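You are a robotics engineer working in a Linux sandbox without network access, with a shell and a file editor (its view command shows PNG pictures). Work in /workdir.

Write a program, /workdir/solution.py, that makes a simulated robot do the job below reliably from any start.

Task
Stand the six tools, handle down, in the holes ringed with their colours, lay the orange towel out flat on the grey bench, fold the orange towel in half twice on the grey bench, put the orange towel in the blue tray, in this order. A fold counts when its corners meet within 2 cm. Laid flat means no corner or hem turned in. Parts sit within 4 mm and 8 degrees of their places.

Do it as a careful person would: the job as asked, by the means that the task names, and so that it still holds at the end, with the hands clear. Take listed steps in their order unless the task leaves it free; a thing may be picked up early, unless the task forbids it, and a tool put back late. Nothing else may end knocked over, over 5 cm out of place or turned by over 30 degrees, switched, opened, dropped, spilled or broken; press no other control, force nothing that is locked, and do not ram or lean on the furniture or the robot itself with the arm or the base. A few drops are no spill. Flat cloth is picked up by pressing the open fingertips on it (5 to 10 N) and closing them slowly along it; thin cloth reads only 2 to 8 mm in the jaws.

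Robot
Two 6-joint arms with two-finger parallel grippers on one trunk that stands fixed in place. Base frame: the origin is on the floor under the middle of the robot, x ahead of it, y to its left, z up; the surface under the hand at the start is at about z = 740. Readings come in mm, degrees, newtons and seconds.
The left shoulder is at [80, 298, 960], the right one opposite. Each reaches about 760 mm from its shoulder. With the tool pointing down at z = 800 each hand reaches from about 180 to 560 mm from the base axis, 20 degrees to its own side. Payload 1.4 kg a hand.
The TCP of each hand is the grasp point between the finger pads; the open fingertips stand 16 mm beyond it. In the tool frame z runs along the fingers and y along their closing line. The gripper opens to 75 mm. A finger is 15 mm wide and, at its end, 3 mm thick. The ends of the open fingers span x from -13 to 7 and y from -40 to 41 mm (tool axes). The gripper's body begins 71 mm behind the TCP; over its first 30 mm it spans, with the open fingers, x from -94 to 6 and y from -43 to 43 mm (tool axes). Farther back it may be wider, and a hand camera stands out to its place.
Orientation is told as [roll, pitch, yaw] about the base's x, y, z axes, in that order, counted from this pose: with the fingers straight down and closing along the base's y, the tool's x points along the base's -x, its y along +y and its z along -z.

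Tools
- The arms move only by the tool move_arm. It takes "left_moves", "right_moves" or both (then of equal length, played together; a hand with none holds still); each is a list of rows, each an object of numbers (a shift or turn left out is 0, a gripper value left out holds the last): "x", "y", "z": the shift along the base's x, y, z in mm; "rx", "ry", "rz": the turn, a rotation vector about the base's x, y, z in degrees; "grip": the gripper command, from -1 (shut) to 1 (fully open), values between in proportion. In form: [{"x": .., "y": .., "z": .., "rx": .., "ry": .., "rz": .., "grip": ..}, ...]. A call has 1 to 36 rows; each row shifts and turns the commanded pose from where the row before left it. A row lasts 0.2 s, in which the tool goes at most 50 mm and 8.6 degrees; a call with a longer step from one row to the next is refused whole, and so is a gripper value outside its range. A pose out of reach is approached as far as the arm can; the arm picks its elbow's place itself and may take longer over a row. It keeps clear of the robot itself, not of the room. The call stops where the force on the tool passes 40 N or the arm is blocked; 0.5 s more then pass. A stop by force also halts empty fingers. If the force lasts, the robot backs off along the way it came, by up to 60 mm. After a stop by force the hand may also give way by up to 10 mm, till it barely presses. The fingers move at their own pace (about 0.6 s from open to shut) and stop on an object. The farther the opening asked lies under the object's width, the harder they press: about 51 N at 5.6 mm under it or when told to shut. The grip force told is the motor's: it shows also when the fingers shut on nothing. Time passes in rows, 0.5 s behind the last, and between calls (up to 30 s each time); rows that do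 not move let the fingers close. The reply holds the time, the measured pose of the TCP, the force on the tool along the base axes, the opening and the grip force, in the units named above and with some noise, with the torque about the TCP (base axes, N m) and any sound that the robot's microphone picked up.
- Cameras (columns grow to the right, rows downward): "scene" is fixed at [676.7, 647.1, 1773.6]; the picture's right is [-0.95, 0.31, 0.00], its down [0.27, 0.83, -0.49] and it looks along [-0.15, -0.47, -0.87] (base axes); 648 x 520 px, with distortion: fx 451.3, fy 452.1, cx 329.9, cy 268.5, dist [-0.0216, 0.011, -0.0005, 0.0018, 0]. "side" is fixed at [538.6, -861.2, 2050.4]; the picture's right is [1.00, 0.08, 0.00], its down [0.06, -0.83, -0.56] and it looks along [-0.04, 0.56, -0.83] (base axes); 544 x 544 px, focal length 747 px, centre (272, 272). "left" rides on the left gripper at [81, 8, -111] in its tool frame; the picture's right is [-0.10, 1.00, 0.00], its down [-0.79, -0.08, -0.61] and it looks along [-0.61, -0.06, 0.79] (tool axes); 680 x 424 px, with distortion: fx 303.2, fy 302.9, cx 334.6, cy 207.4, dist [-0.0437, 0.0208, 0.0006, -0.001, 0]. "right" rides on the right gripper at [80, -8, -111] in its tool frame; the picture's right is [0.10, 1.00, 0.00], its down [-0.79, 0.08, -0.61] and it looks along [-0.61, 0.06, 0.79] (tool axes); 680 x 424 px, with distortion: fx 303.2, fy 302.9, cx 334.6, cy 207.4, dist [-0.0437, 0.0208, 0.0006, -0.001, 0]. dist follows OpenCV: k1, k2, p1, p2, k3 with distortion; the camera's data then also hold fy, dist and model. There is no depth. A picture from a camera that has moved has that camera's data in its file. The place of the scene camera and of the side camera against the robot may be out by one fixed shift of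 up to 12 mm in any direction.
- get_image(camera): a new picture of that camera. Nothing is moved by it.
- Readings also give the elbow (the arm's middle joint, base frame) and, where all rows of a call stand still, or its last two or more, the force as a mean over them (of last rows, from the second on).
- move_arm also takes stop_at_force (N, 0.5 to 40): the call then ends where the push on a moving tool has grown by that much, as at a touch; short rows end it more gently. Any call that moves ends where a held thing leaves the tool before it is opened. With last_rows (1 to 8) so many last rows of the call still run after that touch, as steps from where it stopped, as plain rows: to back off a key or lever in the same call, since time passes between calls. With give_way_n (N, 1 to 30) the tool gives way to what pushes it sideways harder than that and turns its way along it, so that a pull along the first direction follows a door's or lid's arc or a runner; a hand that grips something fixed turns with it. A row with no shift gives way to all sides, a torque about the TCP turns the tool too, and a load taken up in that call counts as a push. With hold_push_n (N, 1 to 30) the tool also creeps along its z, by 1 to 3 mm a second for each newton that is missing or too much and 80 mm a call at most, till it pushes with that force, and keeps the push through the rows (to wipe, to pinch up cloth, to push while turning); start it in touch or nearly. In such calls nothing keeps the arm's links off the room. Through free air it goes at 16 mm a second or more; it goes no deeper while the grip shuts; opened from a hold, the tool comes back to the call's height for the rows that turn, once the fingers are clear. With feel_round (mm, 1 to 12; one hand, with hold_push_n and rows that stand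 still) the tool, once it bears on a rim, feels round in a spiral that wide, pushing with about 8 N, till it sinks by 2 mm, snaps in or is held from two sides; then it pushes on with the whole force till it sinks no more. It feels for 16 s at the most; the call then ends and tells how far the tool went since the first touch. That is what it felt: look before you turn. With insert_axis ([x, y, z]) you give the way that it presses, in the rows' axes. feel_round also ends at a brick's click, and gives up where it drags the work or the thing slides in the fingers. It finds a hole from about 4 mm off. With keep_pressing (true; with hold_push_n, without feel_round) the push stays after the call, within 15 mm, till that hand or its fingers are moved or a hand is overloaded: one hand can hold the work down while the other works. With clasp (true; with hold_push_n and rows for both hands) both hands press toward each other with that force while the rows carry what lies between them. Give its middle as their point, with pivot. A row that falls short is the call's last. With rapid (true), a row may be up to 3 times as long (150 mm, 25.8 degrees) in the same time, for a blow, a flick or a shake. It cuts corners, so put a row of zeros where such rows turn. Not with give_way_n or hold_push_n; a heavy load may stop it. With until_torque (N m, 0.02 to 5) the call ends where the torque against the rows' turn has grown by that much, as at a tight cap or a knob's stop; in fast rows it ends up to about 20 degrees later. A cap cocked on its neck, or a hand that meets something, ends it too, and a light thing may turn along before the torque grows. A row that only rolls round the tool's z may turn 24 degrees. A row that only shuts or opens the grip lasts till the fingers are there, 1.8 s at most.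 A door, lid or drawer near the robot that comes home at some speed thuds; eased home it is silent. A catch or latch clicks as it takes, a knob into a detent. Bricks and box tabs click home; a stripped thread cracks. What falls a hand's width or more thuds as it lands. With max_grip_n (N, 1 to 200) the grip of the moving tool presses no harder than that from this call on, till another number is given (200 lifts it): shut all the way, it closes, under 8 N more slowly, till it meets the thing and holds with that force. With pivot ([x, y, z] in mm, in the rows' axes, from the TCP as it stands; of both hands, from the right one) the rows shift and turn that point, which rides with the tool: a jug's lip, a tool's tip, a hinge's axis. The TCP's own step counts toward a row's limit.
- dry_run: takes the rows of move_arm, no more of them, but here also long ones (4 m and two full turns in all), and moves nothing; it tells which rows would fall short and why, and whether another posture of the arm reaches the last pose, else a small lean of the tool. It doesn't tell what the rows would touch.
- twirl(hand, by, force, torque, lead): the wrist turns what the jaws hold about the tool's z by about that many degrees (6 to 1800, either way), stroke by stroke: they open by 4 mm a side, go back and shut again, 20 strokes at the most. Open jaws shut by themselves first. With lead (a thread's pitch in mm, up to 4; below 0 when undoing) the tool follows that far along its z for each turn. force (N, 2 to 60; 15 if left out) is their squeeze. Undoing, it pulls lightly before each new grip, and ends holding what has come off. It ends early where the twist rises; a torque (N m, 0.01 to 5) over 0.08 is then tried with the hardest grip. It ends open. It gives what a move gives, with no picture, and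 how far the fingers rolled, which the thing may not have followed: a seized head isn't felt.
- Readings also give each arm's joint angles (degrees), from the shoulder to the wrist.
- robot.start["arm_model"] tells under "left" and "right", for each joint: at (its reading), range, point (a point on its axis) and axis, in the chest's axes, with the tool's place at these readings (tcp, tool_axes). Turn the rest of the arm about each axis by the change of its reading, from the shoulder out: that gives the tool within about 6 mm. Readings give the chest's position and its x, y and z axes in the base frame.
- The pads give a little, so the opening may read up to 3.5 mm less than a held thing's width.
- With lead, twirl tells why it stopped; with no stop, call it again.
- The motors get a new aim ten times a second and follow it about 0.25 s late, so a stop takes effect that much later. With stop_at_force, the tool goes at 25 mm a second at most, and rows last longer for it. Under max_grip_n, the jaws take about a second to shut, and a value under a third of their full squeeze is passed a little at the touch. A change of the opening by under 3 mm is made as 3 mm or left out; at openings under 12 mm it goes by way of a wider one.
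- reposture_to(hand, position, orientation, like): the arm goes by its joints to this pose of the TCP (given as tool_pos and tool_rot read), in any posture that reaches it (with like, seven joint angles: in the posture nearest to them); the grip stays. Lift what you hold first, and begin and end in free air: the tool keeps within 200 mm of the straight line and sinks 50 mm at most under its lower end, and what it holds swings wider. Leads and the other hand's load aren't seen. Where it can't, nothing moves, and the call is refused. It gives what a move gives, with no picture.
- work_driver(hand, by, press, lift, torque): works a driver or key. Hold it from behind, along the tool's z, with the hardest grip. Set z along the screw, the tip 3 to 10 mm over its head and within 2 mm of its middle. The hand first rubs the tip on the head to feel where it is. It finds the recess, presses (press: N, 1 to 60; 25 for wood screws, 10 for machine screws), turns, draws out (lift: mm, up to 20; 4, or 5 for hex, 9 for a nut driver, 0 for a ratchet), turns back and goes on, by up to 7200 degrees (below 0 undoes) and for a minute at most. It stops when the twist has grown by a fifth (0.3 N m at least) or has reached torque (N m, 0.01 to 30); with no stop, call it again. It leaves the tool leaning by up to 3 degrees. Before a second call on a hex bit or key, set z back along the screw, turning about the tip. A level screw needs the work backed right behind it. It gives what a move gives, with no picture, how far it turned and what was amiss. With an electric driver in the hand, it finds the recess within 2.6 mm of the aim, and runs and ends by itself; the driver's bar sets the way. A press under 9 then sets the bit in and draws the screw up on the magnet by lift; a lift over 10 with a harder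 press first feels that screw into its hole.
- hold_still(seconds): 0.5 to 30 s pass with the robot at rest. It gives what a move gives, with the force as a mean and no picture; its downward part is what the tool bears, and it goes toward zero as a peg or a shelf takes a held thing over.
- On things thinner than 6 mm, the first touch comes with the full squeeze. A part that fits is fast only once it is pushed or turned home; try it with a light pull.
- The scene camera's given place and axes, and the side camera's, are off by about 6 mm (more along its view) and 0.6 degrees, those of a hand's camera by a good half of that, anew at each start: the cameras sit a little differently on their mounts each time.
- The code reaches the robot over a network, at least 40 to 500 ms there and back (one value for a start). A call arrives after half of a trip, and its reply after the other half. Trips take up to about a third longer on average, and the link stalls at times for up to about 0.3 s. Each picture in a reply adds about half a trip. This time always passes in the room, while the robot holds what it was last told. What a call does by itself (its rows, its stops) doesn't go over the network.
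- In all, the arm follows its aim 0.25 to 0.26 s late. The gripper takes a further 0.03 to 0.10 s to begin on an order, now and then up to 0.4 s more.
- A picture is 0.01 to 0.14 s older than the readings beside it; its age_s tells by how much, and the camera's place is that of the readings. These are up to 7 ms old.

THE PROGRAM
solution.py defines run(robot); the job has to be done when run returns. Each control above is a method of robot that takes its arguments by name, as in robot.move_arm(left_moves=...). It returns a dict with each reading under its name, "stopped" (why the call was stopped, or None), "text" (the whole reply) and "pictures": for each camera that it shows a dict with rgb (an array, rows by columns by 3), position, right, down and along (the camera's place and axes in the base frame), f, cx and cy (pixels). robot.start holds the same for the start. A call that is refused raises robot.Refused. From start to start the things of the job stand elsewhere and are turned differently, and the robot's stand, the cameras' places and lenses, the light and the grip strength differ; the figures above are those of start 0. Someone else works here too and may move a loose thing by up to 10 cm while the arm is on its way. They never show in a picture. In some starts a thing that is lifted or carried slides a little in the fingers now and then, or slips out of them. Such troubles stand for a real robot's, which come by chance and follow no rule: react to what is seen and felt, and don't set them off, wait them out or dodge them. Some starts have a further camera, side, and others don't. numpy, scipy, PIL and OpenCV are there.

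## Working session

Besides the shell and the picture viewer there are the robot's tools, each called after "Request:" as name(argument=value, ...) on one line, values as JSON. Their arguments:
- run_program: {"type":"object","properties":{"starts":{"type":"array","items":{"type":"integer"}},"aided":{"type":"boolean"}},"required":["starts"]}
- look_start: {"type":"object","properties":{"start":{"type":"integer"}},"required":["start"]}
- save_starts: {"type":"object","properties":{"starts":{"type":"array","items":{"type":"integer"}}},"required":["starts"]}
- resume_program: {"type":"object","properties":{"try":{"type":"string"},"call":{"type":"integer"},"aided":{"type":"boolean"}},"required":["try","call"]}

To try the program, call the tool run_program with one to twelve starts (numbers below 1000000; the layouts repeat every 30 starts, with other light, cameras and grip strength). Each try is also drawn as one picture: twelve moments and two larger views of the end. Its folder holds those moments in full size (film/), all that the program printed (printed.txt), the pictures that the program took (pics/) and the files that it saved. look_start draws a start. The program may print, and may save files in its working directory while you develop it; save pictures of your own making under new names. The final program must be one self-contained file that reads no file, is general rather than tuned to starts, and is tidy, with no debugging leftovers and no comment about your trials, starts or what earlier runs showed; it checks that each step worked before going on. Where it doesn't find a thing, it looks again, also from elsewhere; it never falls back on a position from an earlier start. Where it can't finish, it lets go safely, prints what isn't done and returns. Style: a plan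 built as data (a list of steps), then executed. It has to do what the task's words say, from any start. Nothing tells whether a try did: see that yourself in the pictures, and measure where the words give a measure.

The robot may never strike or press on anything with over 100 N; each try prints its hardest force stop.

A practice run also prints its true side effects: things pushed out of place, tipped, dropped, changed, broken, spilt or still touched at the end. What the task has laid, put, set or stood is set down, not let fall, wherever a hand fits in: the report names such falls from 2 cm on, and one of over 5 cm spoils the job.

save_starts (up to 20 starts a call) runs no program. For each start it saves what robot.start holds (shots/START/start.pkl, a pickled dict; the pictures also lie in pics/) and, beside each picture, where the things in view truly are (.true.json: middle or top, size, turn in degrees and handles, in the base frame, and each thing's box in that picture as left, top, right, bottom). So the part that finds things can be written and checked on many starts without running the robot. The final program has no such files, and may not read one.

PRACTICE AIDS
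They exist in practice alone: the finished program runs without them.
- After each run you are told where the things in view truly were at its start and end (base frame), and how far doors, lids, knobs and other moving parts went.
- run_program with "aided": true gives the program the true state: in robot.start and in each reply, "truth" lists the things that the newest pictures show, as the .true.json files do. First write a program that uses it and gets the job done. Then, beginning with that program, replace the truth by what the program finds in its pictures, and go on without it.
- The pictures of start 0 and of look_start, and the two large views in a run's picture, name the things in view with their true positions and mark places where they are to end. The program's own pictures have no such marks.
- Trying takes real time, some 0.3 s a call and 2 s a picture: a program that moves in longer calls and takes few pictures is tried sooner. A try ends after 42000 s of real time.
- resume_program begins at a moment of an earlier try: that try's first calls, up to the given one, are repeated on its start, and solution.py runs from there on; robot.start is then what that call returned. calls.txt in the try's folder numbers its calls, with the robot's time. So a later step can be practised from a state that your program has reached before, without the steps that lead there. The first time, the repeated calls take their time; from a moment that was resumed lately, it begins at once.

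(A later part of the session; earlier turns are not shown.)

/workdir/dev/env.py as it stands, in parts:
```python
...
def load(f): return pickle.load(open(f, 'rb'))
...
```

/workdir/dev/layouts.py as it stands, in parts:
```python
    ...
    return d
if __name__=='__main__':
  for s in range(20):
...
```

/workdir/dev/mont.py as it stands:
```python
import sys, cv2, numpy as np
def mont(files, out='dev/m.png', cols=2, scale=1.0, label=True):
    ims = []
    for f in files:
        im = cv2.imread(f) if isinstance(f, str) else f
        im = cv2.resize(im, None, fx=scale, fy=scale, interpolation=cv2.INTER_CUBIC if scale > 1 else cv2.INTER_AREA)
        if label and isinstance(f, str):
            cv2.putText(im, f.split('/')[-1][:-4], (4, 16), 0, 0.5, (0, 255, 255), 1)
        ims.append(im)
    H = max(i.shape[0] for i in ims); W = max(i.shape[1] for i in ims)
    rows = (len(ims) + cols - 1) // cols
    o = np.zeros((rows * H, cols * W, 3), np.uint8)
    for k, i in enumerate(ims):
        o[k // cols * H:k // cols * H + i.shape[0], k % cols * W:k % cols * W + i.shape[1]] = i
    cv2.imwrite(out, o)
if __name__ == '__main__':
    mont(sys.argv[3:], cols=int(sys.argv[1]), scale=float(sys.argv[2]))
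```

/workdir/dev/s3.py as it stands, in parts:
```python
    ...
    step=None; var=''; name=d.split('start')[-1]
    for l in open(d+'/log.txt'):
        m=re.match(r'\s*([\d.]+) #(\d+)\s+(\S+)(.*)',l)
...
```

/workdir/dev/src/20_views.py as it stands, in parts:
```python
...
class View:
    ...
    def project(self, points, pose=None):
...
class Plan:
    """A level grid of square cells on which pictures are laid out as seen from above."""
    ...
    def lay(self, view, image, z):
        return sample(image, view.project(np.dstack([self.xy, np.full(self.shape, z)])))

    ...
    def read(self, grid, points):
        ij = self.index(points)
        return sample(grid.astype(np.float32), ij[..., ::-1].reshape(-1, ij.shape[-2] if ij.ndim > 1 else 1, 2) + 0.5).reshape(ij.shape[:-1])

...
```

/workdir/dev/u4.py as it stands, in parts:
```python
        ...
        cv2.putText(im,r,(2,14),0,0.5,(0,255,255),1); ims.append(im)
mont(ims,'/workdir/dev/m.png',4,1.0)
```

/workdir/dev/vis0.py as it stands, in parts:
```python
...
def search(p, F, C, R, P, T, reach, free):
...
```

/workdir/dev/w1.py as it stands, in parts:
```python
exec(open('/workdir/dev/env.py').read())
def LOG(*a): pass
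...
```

```bash
cd /workdir; python3 dev/s3.py 084 | cut -c1-250; cat > dev/w2.py <<'E'
exec(open('/workdir/dev/env.py').read())
import re,ast
ims=[]
for d in sorted(glob.glob('/workdir/runs/084_start*')):
    fs=sorted(glob.glob(d+'/d*_oblique.pkl')); st=[np.array(ast.literal_eval(l.split('| ')[1])) for l in open(d+'/log.txt') if 'OBLIQUE' in l]
    for f,c in zip(fs,st):
        v=load(f)[0]; uv=v.project(c); m=uv.mean(0).astype(int)
        im=cv2.copyMakeBorder(v.rgb[...,::-1],200,200,200,200,0)[m[1]+200-90:m[1]+200+90,m[0]+200-110:m[0]+200+110]
        im=np.ascontiguousarray(cv2.rotate(cv2.resize(im,None,fx=2,fy=2,interpolation=cv2.INTER_CUBIC),cv2.ROTATE_180))
        cv2.putText(im,d[-3:]+str((c[1:,:2]-c[0,:2]).astype(int).tolist()).replace(' ',''),(2,18),0,0.6,(0,255,255),2); ims.append(im)
mont(ims,'/workdir/dev/m.png',4,0.9)
E
python3 dev/w2.py
```

```text
FOLD 1
150 4.0 D w 4.6  4.2 miss -12/7 -12/16 -8/17     | rel A[2,15,4]     B[1,9,21]     | end A[2,15,4]     B[4,10,21]    mv[28,-10] [13,3]
152 4.0 D w 6.4  3.6 miss -3/3 -5/2 -1/0         | rel A[1,7,16]     B[7,9,6]      | end A[1,6,10]     B[7,8,6]      mv[10,-2] [10,4]
155 4.0 D w 3.2  3.8 miss 1/4 0/6 0/9            | rel A[1,-8,9]     B[-2,2,9]     | end A[4,-7,8]     B[-2,2,9]     mv[9,-3] [6,4]
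156 1.5 D w 4.8  3.7 miss -2/2                   | rel A[-1,13,3]    B[9,25,3]     | end A[-2,14,3]    B[9,25,3]     mv[1,1] [23,2]
157 1.5 D w 4.0  4.3 miss -4/6 -2/8 -3/9         | rel A[1,12,15]    B[4,20,10]    | end A[2,12,15]    B[5,17,11]    mv[13,-8] [24,4]
159 4.0 D w 4.1  2.9 miss -6/3 -6/3 -6/7         | rel A[3,13,9]     B[12,18,7]    | end A[3,13,8]     B[11,18,7]    mv[18,-4] [18,3]
162 4.0 D w 4.3  4.1 miss -7/8 -9/12 -9/13       | rel A[-2,9,13]    B[3,10,10]    | end A[-1,8,14]    B[4,12,9]     mv[29,-13] [15,5]
163 1.5 D w 4.1  4.6 miss -2/1                   | rel A[-1,12,17]   B[8,23,4]     | end A[0,12,14]    B[8,23,4]     mv[6,-2] [21,4]
164 4.0 D w 4.0  3.8 miss -7/3 -6/0 -3/3         | rel A[3,12,13]    B[8,17,7]     | end A[3,12,14]    B[10,16,7]    mv[29,2] [17,4]
165 4.0 D w 4.0  4.2 miss 1/6 0/7 -1/5           | rel A[3,2,10]     B[-11,5,10]   | end A[3,2,11]     B[-11,6,10]   mv[26,-5] [16,4]
165 1.5 D w 8.5  4.0 miss 0/3 0/7 -1/3           | rel A[-4,5,20]    B[7,12,16]    | end A[-3,6,18]    B[7,12,16]    mv[7,-4] [12,4]
167 1.5 D w 4.3  4.0 miss 0/9 -1/10 -3/10        | rel A[3,9,14]     B[-3,9,11]    | end A[3,8,13]     B[1,9,10]     mv[6,-10] [13,3]
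167 1.5 N w 4.3  7.9 miss -8/6 -7/7 -6/8         | rel A[-1,18,12]   B[4,24,9]     | end A[-1,18,12]   B[4,23,9]     mv[7,-2] 
FOLD 2
150 4.0 D w12.2  7.8 miss -7/-3 -9/0 -10/0       | rel A2[14,0]   B2[16,-3,13]   B1[-2,3,32]    m19 | end A2[14,1]   B2[16,-2,12]   B1[-2,4,31]    m19 mv[31,-5] [18]
152 4.0 D w10.0  8.0 miss -5/-9 -2/-10 0/-12     | rel A2[7,2]    B2[9,4,21]     B1[-13,-1,21]  m23 | end A2[7,1]    B2[9,4,20]     B1[-9,2,21]    m18 mv[23,1] [24]
155 1.5 D w 9.0  8.6 miss -6/-8 -6/-6 -4/-7      | rel A2[-7,-4]  B2[7,-3,23]    B1[-15,-8,30]  m23 | end A2[-7,-3]  B2[6,-3,22]    B1[-15,-7,29]  m22 mv[3,-5] [25]
156 4.0 D w 7.0  7.4 miss -1/-5 0/-8 0/0         | rel A2[15,4]   B2[10,-1,17]   B1[8,5,31]     m15 | end A2[16,4]   B2[11,-2,15]   B1[9,4,26]     m16 mv[7,-1] [6]
157 4.0 D w 7.6  7.9 miss -7/-3 -7/-6 -9/-4      | rel A2[11,-2]  B2[7,-4,21]    B1[-5,-4,24]   m16 | end A2[11,-1]  B2[8,-3,21]    B1[-5,-4,24]   m16 mv[30,-5] [15]
159 4.0 D w10.1  8.0 miss -10/-5 -6/-5 -15/-5    | rel A2[12,-3]  B2[11,-2,20]   B1[-1,3,26]    m14 | end A2[12,-1]  B2[11,1,20]    B1[-2,3,24]    m14 mv[24,16] [13]
162 1.5 D w 8.4  8.9 miss -3/-6 -2/-8 -1/-9      | rel A2[5,3]    B2[9,0,21]     B1[-7,-6,24]   m17 | end A2[4,2]    B2[9,0,21]     B1[-8,-5,24]   m18 mv[11,6] [20]
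163 1.5 D w 6.2  8.6 miss -2/-4 -5/-4 -3/-5      | rel A2[11,1]   B2[0,-9,18]    B1[-2,-5,27]   m15 | end A2[11,0]   B2[0,-10,18]   B1[-2,-6,26]   m15 mv[4,-1] [8]
164 4.0 D w12.6  7.0 miss -4/-8 -3/-12 0/-11     | rel A2[11,2]   B2[12,7,20]    B1[-12,7,24]   m24 | end A2[11,1]   B2[13,6,19]    B1[-8,7,20]    m21 mv[23,7] [44]
165 1.5 D w10.8  8.5 miss -6/-7 -5/-7 -7/-5      | rel A2[2,-3]   B2[3,0,24]     B1[-15,-12,24] m22 | end A2[2,-2]   B2[3,1,24]     B1[-16,-10,23] m22 mv[8,-3] [22]
165 1.5 D w10.3  9.4 miss -7/-5 -14/-7 -8/-7     | rel A2[8,1]    B2[-1,-14,9]   B1[-15,-8,24]  m25 | end A2[8,1]    B2[-1,-14,9]   B1[-15,-9,24]  m25 mv[14,-8] [15]
167 1.5 D w10.2  7.9 miss -6/-7 -5/-9 -7/-8      | rel A2[7,-1]   B2[8,11,23]    B1[-9,2,26]    m19 | end A2[8,0]    B2[9,12,22]    B1[-8,1,23]    m20 mv[25,5] [16]
FOLD 3
150 V2 CARR w13.1>12.0>11.8 yaw  -4 A2[14,1]   B2[16,-1,12]   B1[-2,4,31]    m19 | A2[12,0]   B2[10,-4,12]   B1[-8,-6,30]   m20  True 
150 V1 CARR w10.1>8.9>8.9 yaw   4 A2[12,0]   B2[10,-4,12]   B1[-8,-6,30]   m20 | A2[13,0]   B2[10,-3,13]   B1[-10,-6,29]  m24  True 
150 V3 TRAY w10.6>10.1>9.7 yaw   5 A2[13,0]   B2[10,-3,13]   B1[-10,-6,29]  m24 | A2[5,-13]  B2[4,-11,15]   B1[-14,-13,40] m19  GAP 1
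152 V2 CARR w12.8>12.4>12.0 yaw   0 A2[7,-1]   B2[10,1,20]    B1[-8,4,21]    m18 | A2[3,2]    B2[6,0,20]     B1[-10,-1,22]  m16  True 
152 V1 CARR w8.0>7.6>7.6 yaw   9 A2[3,2]    B2[6,0,20]     B1[-10,-1,22]  m16 | A2[16,-11] B2[19,-10,20]  B1[-2,-11,29]  m21  True 
152 V3 TRAY w10.8>10.0>9.6 yaw   0 A2[16,-11] B2[19,-10,20]  B1[-2,-11,29]  m21 | A2[12,-32] B2[21,-26,19]  B1[6,-28,22]   m34  GAP 1
155 V1 CARR w9.0>8.6>8.6 yaw   5 A2[-7,-3]  B2[6,-3,22]    B1[-15,-6,29]  m22 | A2[-3,-5]  B2[10,-1,19]   B1[-9,-8,28]   m20  True 
155 V3 CARR w9.3>8.3>8.3 yaw   5 A2[-3,-5]  B2[10,-1,19]   B1[-9,-8,28]   m20 | A2[-7,-12] B2[3,-8,20]    B1[-16,-14,23] m22  True 
155 V2 TRAY w9.0>9.0>8.6 yaw   7 A2[-7,-12] B2[3,-8,20]    B1[-16,-14,23] m22 | A2[-14,-20] B2[-4,-21,20]  B1[-23,-24,25] m34  GAP 2
156 V2 CARR w12.9>12.6>12.2 yaw   0 A2[16,3]   B2[11,-3,15]   B1[9,3,26]     m16 | A2[14,3]   B2[13,6,15]    B1[12,7,25]    m14  True 
156 V1 CARR w8.9>8.9>8.9 yaw  17 A2[14,3]   B2[13,6,15]    B1[12,7,25]    m14 | A2[20,5]   B2[23,7,15]    B1[21,8,23]    m24  True 
156 V3 TRAY w10.7>10.0>9.6 yaw   1 A2[20,5]   B2[23,7,15]    B1[21,8,23]    m24 | A2[23,-13] B2[27,-9,35]   B1[26,-5,43]   m28  GAP 8
157 V1 CARR w8.6>8.3>8.3 yaw  14 A2[11,0]   B2[8,-2,21]    B1[-4,-5,24]   m16 | A2[17,-6]  B2[19,-8,17]   B1[6,-17,23]   m20  True 
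157 V2 CARR w11.5>11.2>11.2 yaw   0 A2[17,-6]  B2[19,-8,17]   B1[6,-17,23]   m20 | A2[11,-16] B2[12,-21,8]   B1[2,-23,16]   m24  True 
157 V3 TRAY w10.1>9.4>8.6 yaw   4 A2[11,-16] B2[12,-21,8]   B1[2,-23,16]   m24 | A2[56,-98] B2[54,-108,13] B1[39,-109,17] m120  GAP 1
159 V1 CARR w8.7>8.5>8.5 yaw  16 A2[12,-2]  B2[11,0,20]    B1[-1,3,24]    m14 | A2[15,2]   B2[20,4,20]    B1[4,3,24]     m21  True 
159 V3 CARR w12.0>11.3>11.1 yaw  -6 A2[15,2]   B2[20,4,20]    B1[4,3,24]     m21 | A2[18,3]   B2[23,5,21]    B1[7,5,26]     m23  True 
159 V2 TRAY w11.9>11.6>11.5 yaw  -2 A2[18,3]   B2[23,5,21]    B1[7,5,26]     m23 | A2[10,-3]  B2[17,2,23]    B1[2,1,27]     m17  GAP 1
162 V3 CARR w14.2>13.2>13.0 yaw  -4 A2[4,2]    B2[9,-2,21]    B1[-9,-3,24]   m18 | A2[5,1]    B2[9,2,18]     B1[-8,2,21]    m17  True 
162 V2 CARR w12.7>12.5>12.2 yaw  -4 A2[5,1]    B2[9,2,18]     B1[-8,2,21]    m17 | A2[6,3]    B2[11,4,18]    B1[-4,4,21]    m15  True 
162 V1 TRAY w8.6>8.2>7.4 yaw   9 A2[6,3]    B2[11,4,18]    B1[-4,4,21]    m15 | A2[15,-16] B2[22,-15,20]  B1[8,-18,31]   m26  GAP 1
163 V2 CARR w13.4>12.2>12.0 yaw  -1 A2[11,0]   B2[0,-10,18]   B1[-2,-6,26]   m15 | A2[11,5]   B2[-8,-9,17]   B1[-7,-5,23]   m24  True 
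163 V3 CARR w8.9>8.4>8.4 yaw  -4 A2[11,5]   B2[-8,-9,17]   B1[-7,-5,23]   m24 | A2[16,11]  B2[-3,-6,21]   B1[-3,-5,27]   m26  True 
163 V1 TRAY w9.1>8.6>8.4 yaw  26 A2[16,11]  B2[-3,-6,21]   B1[-3,-5,27]   m26 | A2[31,-2]  B2[23,-11,30]  B1[24,-14,38]  m31  GAP 4
164 V2 CARR w12.9>12.3>12.2 yaw   0 A2[11,-2]  B2[14,3,19]    B1[-7,8,20]    m21 | A2[12,-2]  B2[16,4,20]    B1[-6,5,21]    m22  True 
164 V3 CARR w12.4>11.1>10.9 yaw   0 A2[12,-2]  B2[16,4,20]    B1[-6,5,21]    m22 | A2[12,3]   B2[13,4,22]    B1[-10,5,22]   m23  True 
164 V1 TRAY w10.7>10.3>10.0 yaw  13 A2[12,3]   B2[13,4,22]    B1[-10,5,22]   m23 | A2[23,2]   B2[29,6,26]    B1[5,4,30]     m30  GAP 2
165 V1 CARR w8.8>8.4>8.2 yaw   9 A2[2,-2]   B2[3,1,24]     B1[-16,-10,23] m22 | A2[12,-5]  B2[12,-2,20]   B1[-8,-17,25]  m25  True 
165 V3 CARR w8.7>7.9>7.9 yaw   2 A2[12,-5]  B2[12,-2,20]   B1[-8,-17,25]  m25 | A2[6,-1]   B2[11,-1,18]   B1[-13,-18,24] m30  True 
165 V2 TRAY w10.0>9.8>8.5 yaw   6 A2[6,-1]   B2[11,-1,18]   B1[-13,-18,24] m30 | A2[11,-1]  B2[12,2,23]    B1[-16,-11,24] m31  GAP 2
165 V2 CARR w10.0>10.0>9.9 yaw  -3 A2[8,2]    B2[0,-14,9]    B1[-14,-10,24] m25 | A2[2,-2]   B2[-9,-21,3]   B1[-22,-27,19] m35  True 
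165 V3 CARR w8.5>8.2>8.2 yaw  11 A2[2,-2]   B2[-9,-21,3]   B1[-22,-27,19] m35 | A2[4,2]    B2[-24,-17,3]  B1[-39,-24,24] m50  True 
167 V2 CARR w8.9>8.6>8.6 yaw -16 A2[8,-2]   B2[11,10,22]   B1[-8,3,23]    m20 | A2[3,-17]  B2[9,-14,23]   B1[-7,-21,25]  m22  True 
167 V1 CARR w8.2>7.9>7.9 yaw  19 A2[3,-17]  B2[9,-14,23]   B1[-7,-21,25]  m22 | A2[17,-33] B2[28,-29,12]  B1[12,-34,21]  m40  False
```

View /workdir/dev/m.png

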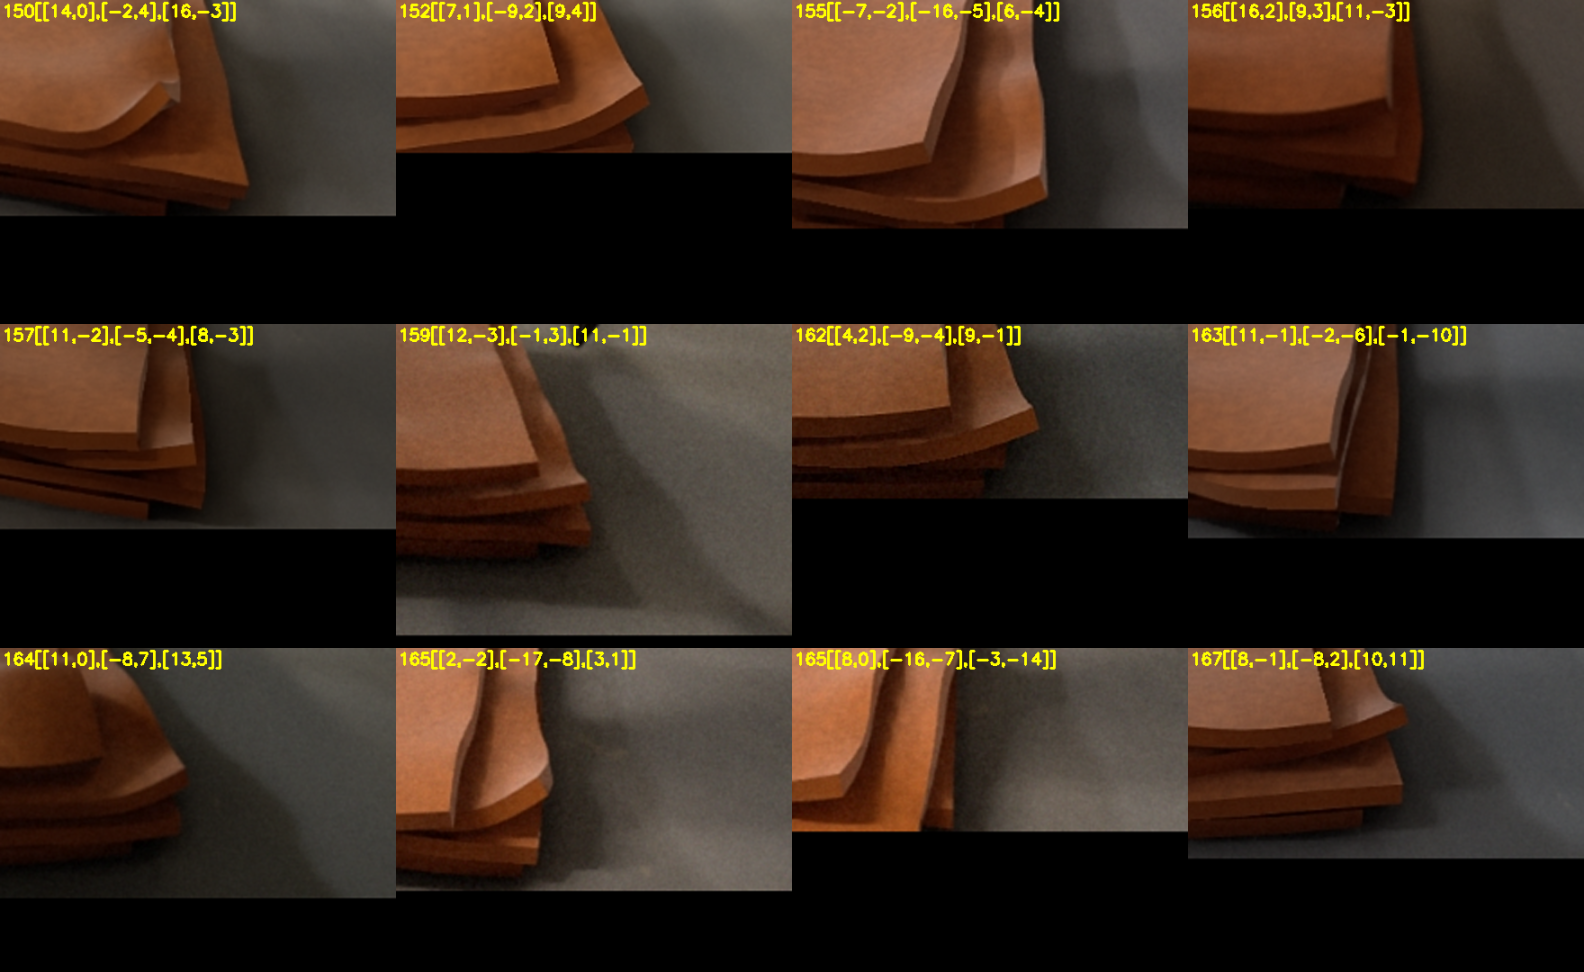

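```bash
cd /workdir; cat dev/s3.py | head -60; for s in 156 163 152 157 155; do echo == $s; grep -h "  held\|  down\|RELEASED" runs/084_start$s/log.txt | cut -c1-260; done
```

```text
import sys,re,glob,numpy as np,json
from scipy.spatial.distance import pdist
num=lambda s:np.array([float(x) for x in re.findall(r'-?\d+\.?\d*(?:e-?\d+)?',s)])
I=lambda a:str(np.round(a).astype(int).tolist()).replace(' ','')
def rel(C,yaw):
    a=np.radians(yaw); R=np.array([[np.cos(a),-np.sin(a),0],[np.sin(a),np.cos(a),0],[0,0,1]])
    return (C-[*C[0,:2],740])@R
def quad(C,yaw):
    r=rel(C,yaw); return 'A2%-8s B2%-12s B1%-12s m%2d'%(I(r[1,:2]),I(r[3]),I(r[2]),round(pdist(C[:,:2]).max()))
def pair(C,yaw):
    r=rel(C,yaw); return 'A%-12s B%-12s'%(I(r[1]),I(r[3]-[*r[2,:2],0]))
for which in (1,2,3):
  print('FOLD',which)
  for run in sys.argv[1:]:
   for d in sorted(glob.glob(f'/workdir/runs/{run}_start*'),key=lambda d:int(d.split('start')[-1])):
    step=None; var=''; name=d.split('start')[-1]
    for l in open(d+'/log.txt'):
        m=re.match(r'\s*([\d.]+) #(\d+)\s+(\S+)(.*)',l)
        if not m: continue
        t,n,key,rest=m.groups()
        if key=='STEP': step=1 if rest.endswith('in half') else 2 if rest.endswith('again') else 3 if rest.endswith('in the tray') else None; got={}; downs=[]
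        if key=='FOLDVAR': var=rest
        if step!=which: continue
        if key in('held','down','RELEASED','SPREAD','GAPS','CARRY','CARRIED','TRAY'):
            h,c=rest.split('|'); got[key]=num(h),np.array(json.loads(c)),h
            if key=='down': downs.append(got[key][0])
        if key in('HELD','HUNG','IN'): got[key]=num(rest)
        if which<3 and key in('DONE','NOT') and 'RELEASED' in got:
            C=np.array(json.loads(rest.split('| ')[-1])); yaw=got['RELEASED'][0][0]; h=got['held'][0]
            s='%s%s %s w%4.1f %4.1f miss %-22s'%(name,var,key[0],h[3],h[7],' '.join('%d/%d'%(v[2],v[8]) for v in downs[1:]))
            f=pair if which==1 else quad
            s+=' | rel '+f(got['RELEASED'][1],yaw)+' | end '+f(C,yaw)+' mv'+I((C-got['down'][1])[0,:2])+' '+(I(np.minimum(got['GAPS'][0],99)) if 'GAPS' in got and len(got['GAPS'][0]) else '')
            print(s)
        if which==3 and key in('CARRIED','TRAY') and 'CARRY' in got:
            b=got.pop('CARRY'); y0=b[0][-1]; a=got[key]; y1=a[0][-1]+(-90 if key=='TRAY' else 0)
            print(name,b[2].split()[0],key[:4],'w%.1f>%.1f>%.1f'%(got['HELD'][0],got['HUNG'][0],got['IN'][0]),'yaw%4d'%a[0][-1],quad(b[1],y0),'|',quad(a[1],y1),a[2][:6])
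== 156
 299.4 #131   held [ 24.1 -21.4   1.5] 4.8 [21.7 21.5 -0.4] 3.7 | [[694.0,131.0,743.0],[319.0,128.0,770.0],[680.0,-163.0,743.0],[302.0,-118.0,771.0]]
 311.0 #137   down [482.5 131.8] [-41.9 -11.5  60.3] 4.8 [ 455.  -122.8] [-34.4   6.2  59.9] 3.7 gap 231.08 256.08 | [[517.0,136.0,743.0],[438.0,132.0,829.0],[496.0,-157.0,743.0],[419.0,-122.0,832.0]]
 319.8 #143   down [484.9 128.5] [-2.7 -0.7 15.8] 4.8 [ 453.2 -125.6] [ 2.3  6.5 16.2] 3.7 gap 231.08 256.09 | [[517.0,137.0,743.0],[482.0,135.0,785.0],[496.0,-157.0,743.0],[456.0,-124.0,789.0]]
 327.2 #148   RELEASED -3.65 | [[518.0,137.0,743.0],[518.0,150.0,743.0],[496.0,-157.0,743.0],[507.0,-133.0,743.0]]
 398.1 #182   held [ 42.6 -24.4   2.7] 7.0 [39.3 22.7  1.1] 7.4 | [[556.0,-107.0,743.0],[571.0,-106.0,743.0],[304.0,-81.0,744.0],[308.0,-87.0,761.0]]
 407.2 #188   down [461.5  63.7] [-38.1 -16.6  61.5] 6.3 [450.7 -82.5] [-46.6 -12.8  59.7] 6.3 gap 138.66 146.66 | [[479.0,-106.0,743.0],[494.0,-105.0,743.0],[399.0,-109.0,804.0],[407.0,-114.0,819.0]]
 414.5 #193   down [463.5  61.5] [-1.6  1.1 22.7] 6.7 [456.7 -85. ] [-5.7  2.6 22.8] 6.3 gap 138.66 146.68 | [[485.0,-105.0,743.0],[500.0,-104.0,743.0],[447.0,-100.0,768.0],[455.0,-106.0,783.0]]
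 422.2 #199   down [465.8  62.8] [-0.9 -2.7 21.7] 6.7 [465.9 -83.9] [-8.5 -2.1 20.1] 6.3 gap 138.66 146.73 | [[493.0,-106.0,743.0],[508.0,-104.0,743.0],[452.0,-104.0,765.0],[460.0,-110.0,779.0]]
 428.7 #204   down [466.9  63. ] [-0.6 -1.4 20.8] 6.7 [466.5 -83.7] [-0.9  1.1 23.3] 6.3 gap 138.66 146.73 | [[496.0,-105.0,743.0],[511.0,-103.0,743.0],[463.0,-101.0,769.0],[471.0,-106.0,784.0]]
 437.1 #209   RELEASED -5.89 | [[496.0,-105.0,743.0],[511.0,-103.0,744.0],[504.0,-101.0,771.0],[506.0,-107.0,757.0]]
== 163
 296.7 #147   held [ 21.9 -21.7   2.2] 4.1 [19.7 23.8  1.2] 4.6 | [[654.0,133.0,743.0],[277.0,124.0,745.0],[654.0,-162.0,744.0],[276.0,-140.0,769.0]]
 307.2 #153   down [454.4 120. ] [-42.6   1.   60.9] 3.8 [ 438.9 -131.8] [-42.7   2.   59.1] 4.3 gap 242.77 252.23 | [[495.0,125.0,743.0],[417.0,141.0,804.0],[488.0,-167.0,745.0],[401.0,-130.0,829.0]]
 311.9 #157   down [458.3 119. ] [-2.7  0.5 17.9] 3.8 [ 437.9 -132.9] [ 1.4  1.  17.6] 4.3 gap 242.77 252.73 | [[497.0,125.0,743.0],[462.0,138.0,761.0],[488.0,-167.0,745.0],[445.0,-132.0,788.0]]
 317.8 #162   RELEASED -1.21 | [[499.0,125.0,743.0],[498.0,137.0,757.0],[488.0,-167.0,743.0],[496.0,-144.0,744.0]]
 382.9 #199   held [ 43.2 -24.2   4. ] 6.2 [37.7 21.4  1.7] 8.6 | [[540.0,-117.0,743.0],[552.0,-117.0,753.0],[284.0,-110.0,744.0],[290.0,-115.0,762.0]]
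 390.8 #205   down [428.3  39.6] [-35.   -4.8  59.9] 6.0 [ 418.3 -106.5] [-42.2   0.9  59.3] 6.5 gap 138.43 146.43 | [[459.0,-124.0,743.0],[470.0,-124.0,754.0],[379.0,-122.0,803.0],[388.0,-127.0,819.0]]
 398.0 #211   down [432.4  37.7] [-2.4  0.9 23.5] 6.0 [ 422.3 -108.4] [-4.6  1.9 22.7] 6.5 gap 138.43 146.43 | [[464.0,-124.0,743.0],[476.0,-125.0,751.0],[422.0,-125.0,768.0],[431.0,-130.0,784.0]]
 402.8 #216   down [437.5  37.5] [-5.8 -0.2 23.3] 6.0 [ 426.9 -108.5] [-4.6  0.5 23.8] 6.5 gap 138.43 146.44 | [[469.0,-125.0,743.0],[480.0,-125.0,750.0],[426.0,-126.0,769.0],[435.0,-132.0,785.0]]
 407.7 #221   down [440.3  37.7] [-3.4 -1.5 24.2] 6.0 [ 433.  -108.6] [-5.4 -0.8 23.2] 6.5 gap 138.43 146.44 | [[476.0,-124.0,743.0],[487.0,-125.0,750.0],[432.0,-128.0,769.0],[441.0,-133.0,784.0]]
 418.4 #229   RELEASED -3.89 | [[480.0,-125.0,743.0],[491.0,-125.0,749.0],[478.0,-130.0,767.0],[479.0,-134.0,758.0]]
== 152
 306.3 #142   held [ 22.3 -21.1   3.3] 6.4 [14.9 21.  -0.3] 3.6 | [[653.0,101.0,743.0],[270.0,102.0,752.0],[640.0,-192.0,748.0],[262.0,-156.0,771.0]]
 317.2 #148   down [445.5  89. ] [-44.   -4.3  62.6] 4.0 [ 419.2 -162.7] [-34.    0.4  58.7] 3.6 gap 242.48 253.09 | [[482.0,83.0,743.0],[401.0,99.0,805.0],[455.0,-206.0,748.0],[378.0,-165.0,832.0]]
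 325.2 #154   down [449.6  91.3] [-3.5 -3.1 14.5] 4.0 [ 417.5 -164.4] [ 3.9  3.1 16.4] 3.6 gap 242.48 257.69 | [[486.0,85.0,743.0],[446.0,99.0,758.0],[454.0,-207.0,748.0],[416.0,-165.0,789.0]]
 332.3 #160   down [454.2  89.2] [-5.   0.1 16.2] 4.0 [ 416.5 -164.7] [ 2.9  1.5 15.4] 3.6 gap 242.48 256.77 | [[491.0,82.0,743.0],[449.0,99.0,759.0],[454.0,-207.0,748.0],[414.0,-167.0,789.0]]
 339.5 #166   down [456.4  90.3] [-1.8 -3.  16.3] 4.0 [ 416.9 -165.5] [-0.4  2.6 15.9] 3.6 gap 242.48 258.79 | [[494.0,83.0,743.0],[454.0,97.0,760.0],[454.0,-207.0,748.0],[411.0,-166.0,789.0]]
 346.8 #171   RELEASED -2.61 | [[495.0,82.0,743.0],[496.0,89.0,756.0],[454.0,-208.0,747.0],[461.0,-199.0,746.0]]
 414.1 #207   held [ 41.2 -23.9   4.7] 10.0 [40.9 23.5 -0.3] 8.0 | [[529.0,-145.0,743.0],[536.0,-146.0,750.0],[281.0,-116.0,748.0],[283.0,-109.0,778.0]]
 422.4 #213   down [406.4  45.7] [-29.1 -18.3  63.1] 8.0 [ 434.5 -104.4] [-53.7 -13.   60.3] 6.8 gap 144.64 152.7 | [[472.0,-133.0,743.0],[478.0,-132.0,750.0],[373.0,-148.0,812.0],[382.0,-139.0,841.0]]
 430.3 #219   down [411.3  44.9] [-5.7  0.1 22.5] 8.0 [ 445.5 -104. ] [-9.4  1.6 23.6] 6.8 gap 144.64 152.8 | [[482.0,-131.0,743.0],[489.0,-130.0,748.0],[429.0,-134.0,776.0],[439.0,-125.0,805.0]]
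 437.1 #225   down [415.8  46.7] [-2.8 -4.3 23.9] 8.0 [ 457.9 -100.3] [-10.5  -2.   23.4] 6.8 gap 144.64 152.91 | [[496.0,-127.0,743.0],[502.0,-126.0,748.0],[440.0,-134.0,776.0],[450.0,-125.0,805.0]]
 444.1 #231   down [417.   49.2] [-0.8 -3.9 23.7] 8.0 [470.6 -94.4] [-12.2  -3.3  23.8] 6.8 gap 144.64 153.21 | [[508.0,-122.0,743.0],[514.0,-120.0,748.0],[451.0,-130.0,777.0],[461.0,-121.0,805.0]]
 458.1 #240   RELEASED 0.93 | [[519.0,-116.0,743.0],[526.0,-114.0,748.0],[506.0,-117.0,761.0],[528.0,-112.0,761.0]]
== 157
 299.3 #155   held [ 21.4 -20.9   2.8] 4.0 [22.1 25.8  0.8] 4.3 | [[650.0,111.0,743.0],[272.0,98.0,744.0],[659.0,-183.0,745.0],[281.0,-171.0,757.0]]
 309.5 #161   down [436.6 103.4] [-43.8   0.8  60.5] 4.0 [ 444.5 -146.4] [-39.1   3.5  58.9] 4.3 gap 236.73 249.93 | [[478.0,110.0,743.0],[397.0,118.0,803.0],[495.0,-183.0,745.0],[408.0,-161.0,817.0]]
 316.4 #167   down [442.  102.1] [-4.   0.8 15.8] 4.0 [ 440.1 -149.3] [ 6.   2.6 15.1] 4.3 gap 236.73 251.43 | [[480.0,110.0,743.0],[442.0,118.0,757.0],[491.0,-185.0,746.0],[451.0,-162.0,773.0]]
 321.1 #172   down [446.5  99.7] [-2.9  2.1 14.5] 4.0 [ 433.3 -152.3] [ 8.1  3.9 15. ] 4.3 gap 236.73 252.34 | [[488.0,105.0,743.0],[448.0,117.0,758.0],[485.0,-189.0,747.0],[446.0,-163.0,772.0]]
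 325.8 #177   down [451.7  93.9] [-3.9  5.2 18.5] 4.0 [ 425.1 -156.4] [ 9.1  4.4 15.5] 4.3 gap 236.73 251.72 | [[493.0,101.0,743.0],[453.0,114.0,762.0],[477.0,-192.0,747.0],[439.0,-166.0,773.0]]
 335.5 #185   RELEASED 4.3 | [[502.0,95.0,743.0],[502.0,107.0,755.0],[471.0,-198.0,744.0],[474.0,-178.0,750.0]]
 395.4 #220   held [ 42.6 -27.1   4.8] 7.6 [42.3 23.5  1.8] 7.9 | [[539.0,-152.0,743.0],[551.0,-152.0,755.0],[288.0,-129.0,744.0],[291.0,-132.0,774.0]]
 403.3 #226   down [428.1  25.6] [-41.4  -9.4  61.4] 6.8 [ 416.  -126.6] [-41.3  -1.8  58.8] 6.5 gap 144.74 152.74 | [[454.0,-150.0,743.0],[466.0,-150.0,756.0],[377.0,-148.0,802.0],[387.0,-152.0,831.0]]
 407.5 #230   down [435.8  23.5] [-7.8  0.1 26.1] 6.8 [ 420.  -128.4] [-3.3  3.  22.5] 6.5 gap 144.74 152.74 | [[458.0,-151.0,743.0],[470.0,-153.0,752.0],[419.0,-148.0,767.0],[430.0,-152.0,795.0]]
 412.1 #235   down [443.4  20.6] [-7.   1.8 21.7] 6.8 [ 424.7 -131. ] [-6.   2.1 21.6] 6.5 gap 144.74 152.75 | [[463.0,-153.0,743.0],[475.0,-155.0,752.0],[421.0,-151.0,766.0],[432.0,-155.0,794.0]]
 415.7 #239   down [451.7  17. ] [-9.1  2.8 22.7] 6.8 [ 428.6 -134. ] [-4.5  4.8 23.6] 6.5 gap 144.74 152.76 | [[467.0,-156.0,743.0],[479.0,-158.0,753.0],[427.0,-152.0,768.0],[438.0,-156.0,796.0]]
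 427.2 #247   RELEASED -3.53 | [[472.0,-164.0,743.0],[483.0,-167.0,748.0],[467.0,-168.0,764.0],[479.0,-168.0,761.0]]
== 155
 609.0 #264   held [ 22.  -24.    2.3] 3.2 [23.  18.5  2.1] 3.8 | [[654.0,80.0,743.0],[275.0,56.0,758.0],[646.0,-217.0,743.0],[270.0,-196.0,766.0]]
 620.4 #270   down [446.3  61.2] [-42.5 -16.6  60.8] 2.9 [ 434.  -198.5] [-34.5   3.   61.8] 3.5 gap 235.36 259.98 | [[480.0,81.0,743.0],[401.0,51.0,816.0],[481.0,-215.0,743.0],[402.0,-204.0,826.0]]
 628.5 #276   down [446.3  57.2] [ 1.8 -1.6 17.9] 2.9 [ 430.2 -202.7] [ 4.5  6.  17.4] 3.5 gap 235.36 260.37 | [[480.0,82.0,743.0],[445.0,61.0,773.0],[479.0,-216.0,743.0],[439.0,-201.0,783.0]]
 635.5 #282   down [444.4  54.5] [-0.3 -1.5 14.9] 2.9 [ 423.5 -205.1] [ 6.6  5.2 16.7] 3.5 gap 235.36 260.39 | [[477.0,79.0,743.0],[441.0,57.0,770.0],[472.0,-219.0,743.0],[434.0,-205.0,781.0]]
 642.6 #288   down [445.2  51.1] [-0.8 -0.9 16.3] 2.9 [ 415.8 -207.7] [ 9.6  5.8 15.3] 3.5 gap 235.36 260.41 | [[477.0,74.0,743.0],[441.0,53.0,771.0],[463.0,-223.0,743.0],[428.0,-207.0,779.0]]
 656.3 #297   RELEASED 0.73 | [[481.0,69.0,743.0],[482.0,61.0,749.0],[459.0,-225.0,743.0],[457.0,-223.0,749.0]]
 722.0 #330   held [ 46.3 -33.2   5. ] 9.0 [38.7 21.6  4.4] 8.6 | [[543.0,-152.0,743.0],[536.0,-155.0,748.0],[285.0,-143.0,745.0],[290.0,-142.0,765.0]]
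 730.4 #336   down [415.7   1. ] [-40.1 -11.3  60.6] 8.3 [ 397.8 -147.1] [-40.4  -5.4  61.9] 7.0 gap 141.12 149.12 | [[449.0,-159.0,743.0],[442.0,-162.0,748.0],[351.0,-161.0,806.0],[359.0,-161.0,823.0]]
 738.2 #342   down [423.8  -0. ] [-6.8 -1.2 24.6] 8.3 [ 406.5 -148.2] [-8.6  0.5 23.5] 7.0 gap 141.12 149.12 | [[457.0,-158.0,743.0],[450.0,-161.0,748.0],[392.0,-159.0,769.0],[400.0,-159.0,785.0]]
 742.5 #346   down [429.1  -0.4] [-6.5 -1.1 22.3] 8.3 [ 414.1 -148.8] [-6.6  0.7 22.8] 7.0 gap 141.12 149.12 | [[465.0,-158.0,743.0],[458.0,-161.0,748.0],[402.0,-159.0,768.0],[410.0,-159.0,785.0]]
 748.2 #351   down [434.2   0. ] [-4.9 -3.3 21.3] 8.3 [ 421.3 -148.5] [-7.2 -0.5 22.7] 7.0 gap 141.12 149.12 | [[472.0,-158.0,743.0],[465.0,-161.0,748.0],[408.0,-160.0,768.0],[416.0,-160.0,785.0]]
 761.1 #359   RELEASED -6.36 | [[476.0,-158.0,743.0],[469.0,-161.0,748.0],[460.0,-164.0,770.0],[483.0,-162.0,763.0]]
```

```bash
cd /workdir; cat > dev/w3.py <<'E'
exec(open('/workdir/dev/env.py').read())
import re,ast
def samples(run='084'):
    out=[]
    for d in sorted(glob.glob('/workdir/runs/%s_start*'%run)):
        fs=sorted(glob.glob(d+'/d*_hover.pkl')); k=0; c=None
        for l in open(d+'/log.txt'):
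            if ' CARRY ' in l: c=np.array(ast.literal_eval(l.split('| ')[1])); 
            if 'STEP' in l: c=None
            if re.search(r'  sight (left|right) \[',l):
                if c is not None: out.append((d[-3:],fs[k],c))
                k+=1
    return out
if __name__=='__main__':
    ims=[]
    for s,f,c in samples():
        v=load(f)[0]; m=c.mean(0)
        plan=Plan(m[:2]-[70,50],m[:2]+[50,70],0.5)
        im=np.dstack([plan.lay(v,v.rgb[...,k].astype(np.float32),765) for k in (2,1,0)]).clip(0,255).astype(np.uint8)
        im=np.ascontiguousarray(im)
        cv2.putText(im,s+str((c[1:,:2]-c[0,:2]).astype(int).tolist()).replace(' ',''),(2,14),0,0.4,(0,255,255),1); ims.append(im)
    mont(ims,'/workdir/dev/m.png',7,1.0)
E
python3 dev/w3.py; cat dev/src/20_views.py | sed -n 1,75p
```

```text
# ---------------------------------------------------------------- pictures

def camera_pose(picture):
    u, _, v = np.linalg.svd(np.column_stack([picture['right'], picture['down'], picture['along']]))
    return np.array(picture['position'], float), u @ v


def sample(image, uv):
    """Image values at pixel places; whole numbers are the pixels' corners."""
    uv = np.clip(uv, -1e4, 1e4).astype(np.float32) - 0.5
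    return cv2.remap(image, uv[..., 0], uv[..., 1], cv2.INTER_LINEAR)


class View:
    """A picture, with the best known pose of its camera."""

    def __init__(self, name, picture, pose):
        self.name, self.rgb, self.pose = name, picture['rgb'], pose
        self.focal = np.array([picture['f'], picture.get('fy', picture['f'])])
        self.centre = np.array([picture['cx'], picture['cy']])
        self.dist = np.array(picture.get('dist', np.zeros(5)), float)
        self.lab = cv2.cvtColor(self.rgb.astype(np.float32) / 255, cv2.COLOR_RGB2Lab)
        self.free = np.ones(self.rgb.shape[:2], np.float32)

    def project(self, points, pose=None):
        C, R = pose or self.pose
        local = (np.asarray(points, float) - C) @ R
        depth = np.maximum(local[..., 2], 1e-3)
        x, y = local[..., 0] / depth, local[..., 1] / depth
        k1, k2, p1, p2, k3 = self.dist
        r2 = np.minimum(x * x + y * y, 4)
        s = 1 + r2 * (k1 + r2 * (k2 + r2 * k3))
        bent = np.stack([x * s + 2 * p1 * x * y + p2 * (r2 + 2 * x * x), y * s + p1 * (r2 + 2 * y * y) + 2 * p2 * x * y], -1)
        return bent * self.focal + self.centre

    def rays(self, uv):
        uv = np.asarray(uv, float)
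        xy = cv2.undistortPoints(((uv - self.centre) / self.focal).reshape(-1, 1, 2), np.eye(3), self.dist).reshape(uv.shape)
        return unit(np.concatenate([xy, np.ones_like(xy[..., :1])], -1)) @ self.pose[1].T

    def on_level(self, uv, z):
        d = self.rays(uv)
        return self.pose[0] + d * (z - self.pose[0][2]) / np.minimum(d[..., 2:], -1e-3)

    def covered_by(self, parts):
        """The pixels in which these convex parts show."""
        mask = np.zeros(self.free.shape, np.uint8)
        for part in parts:
            if ((part - self.pose[0]) @ self.pose[1][:, 2]).min() > 5:
                cv2.fillConvexPoly(mask, cv2.convexHull(np.round(np.clip(self.project(part), -4000, 4000)).astype(np.int32)), 1)
        return mask > 0

    def hide(self, parts):
        """Marks what lies behind these convex parts as not to be read."""
        self.free[self.covered_by(parts)] = 0

    def sees(self, points, pose=None):
        return sample(self.free, self.project(points, pose)[None])[0] > 0.99

    def edges(self, points, tangents, reach, pose=None, signs=None):
        """Seeks the picture's edge across each model edge; signs give the expected Lab step along the normal."""
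        uv = self.project(points, pose)
        tangent = unit(self.project(points + 0.5 * tangents, pose) - uv)
        normal = tangent[:, ::-1] * [1, -1]
        s = np.arange(-reach - 2, reach + 2.01, 0.5)
        lines = uv[:, None] + s[:, None] * normal[:, None]
        profile = sum(sample(self.lab, lines + k * tangent[:, None]) for k in (-1, 0, 1)) / 3
        slope = 2 * gaussian_filter1d(profile, 1.4, axis=1, order=1)
        strength = length(slope * [0.6, 1, 1]) if signs is None else np.einsum('nsc,nc->ns', slope, signs)
        usable = sample(self.free, lines) > 0.99
        usable[:, 3:-3] &= usable[:, :-6] & usable[:, 6:]
        peaks = (strength[:, 1:-1] >= strength[:, :-2]) & (strength[:, 1:-1] >= strength[:, 2:]) & usable[:, 1:-1]
        merit = np.where(peaks, strength[:, 1:-1] * np.exp(-0.5 * (s[1:-1] / reach) ** 2), 0)[:, 3:-3]
```

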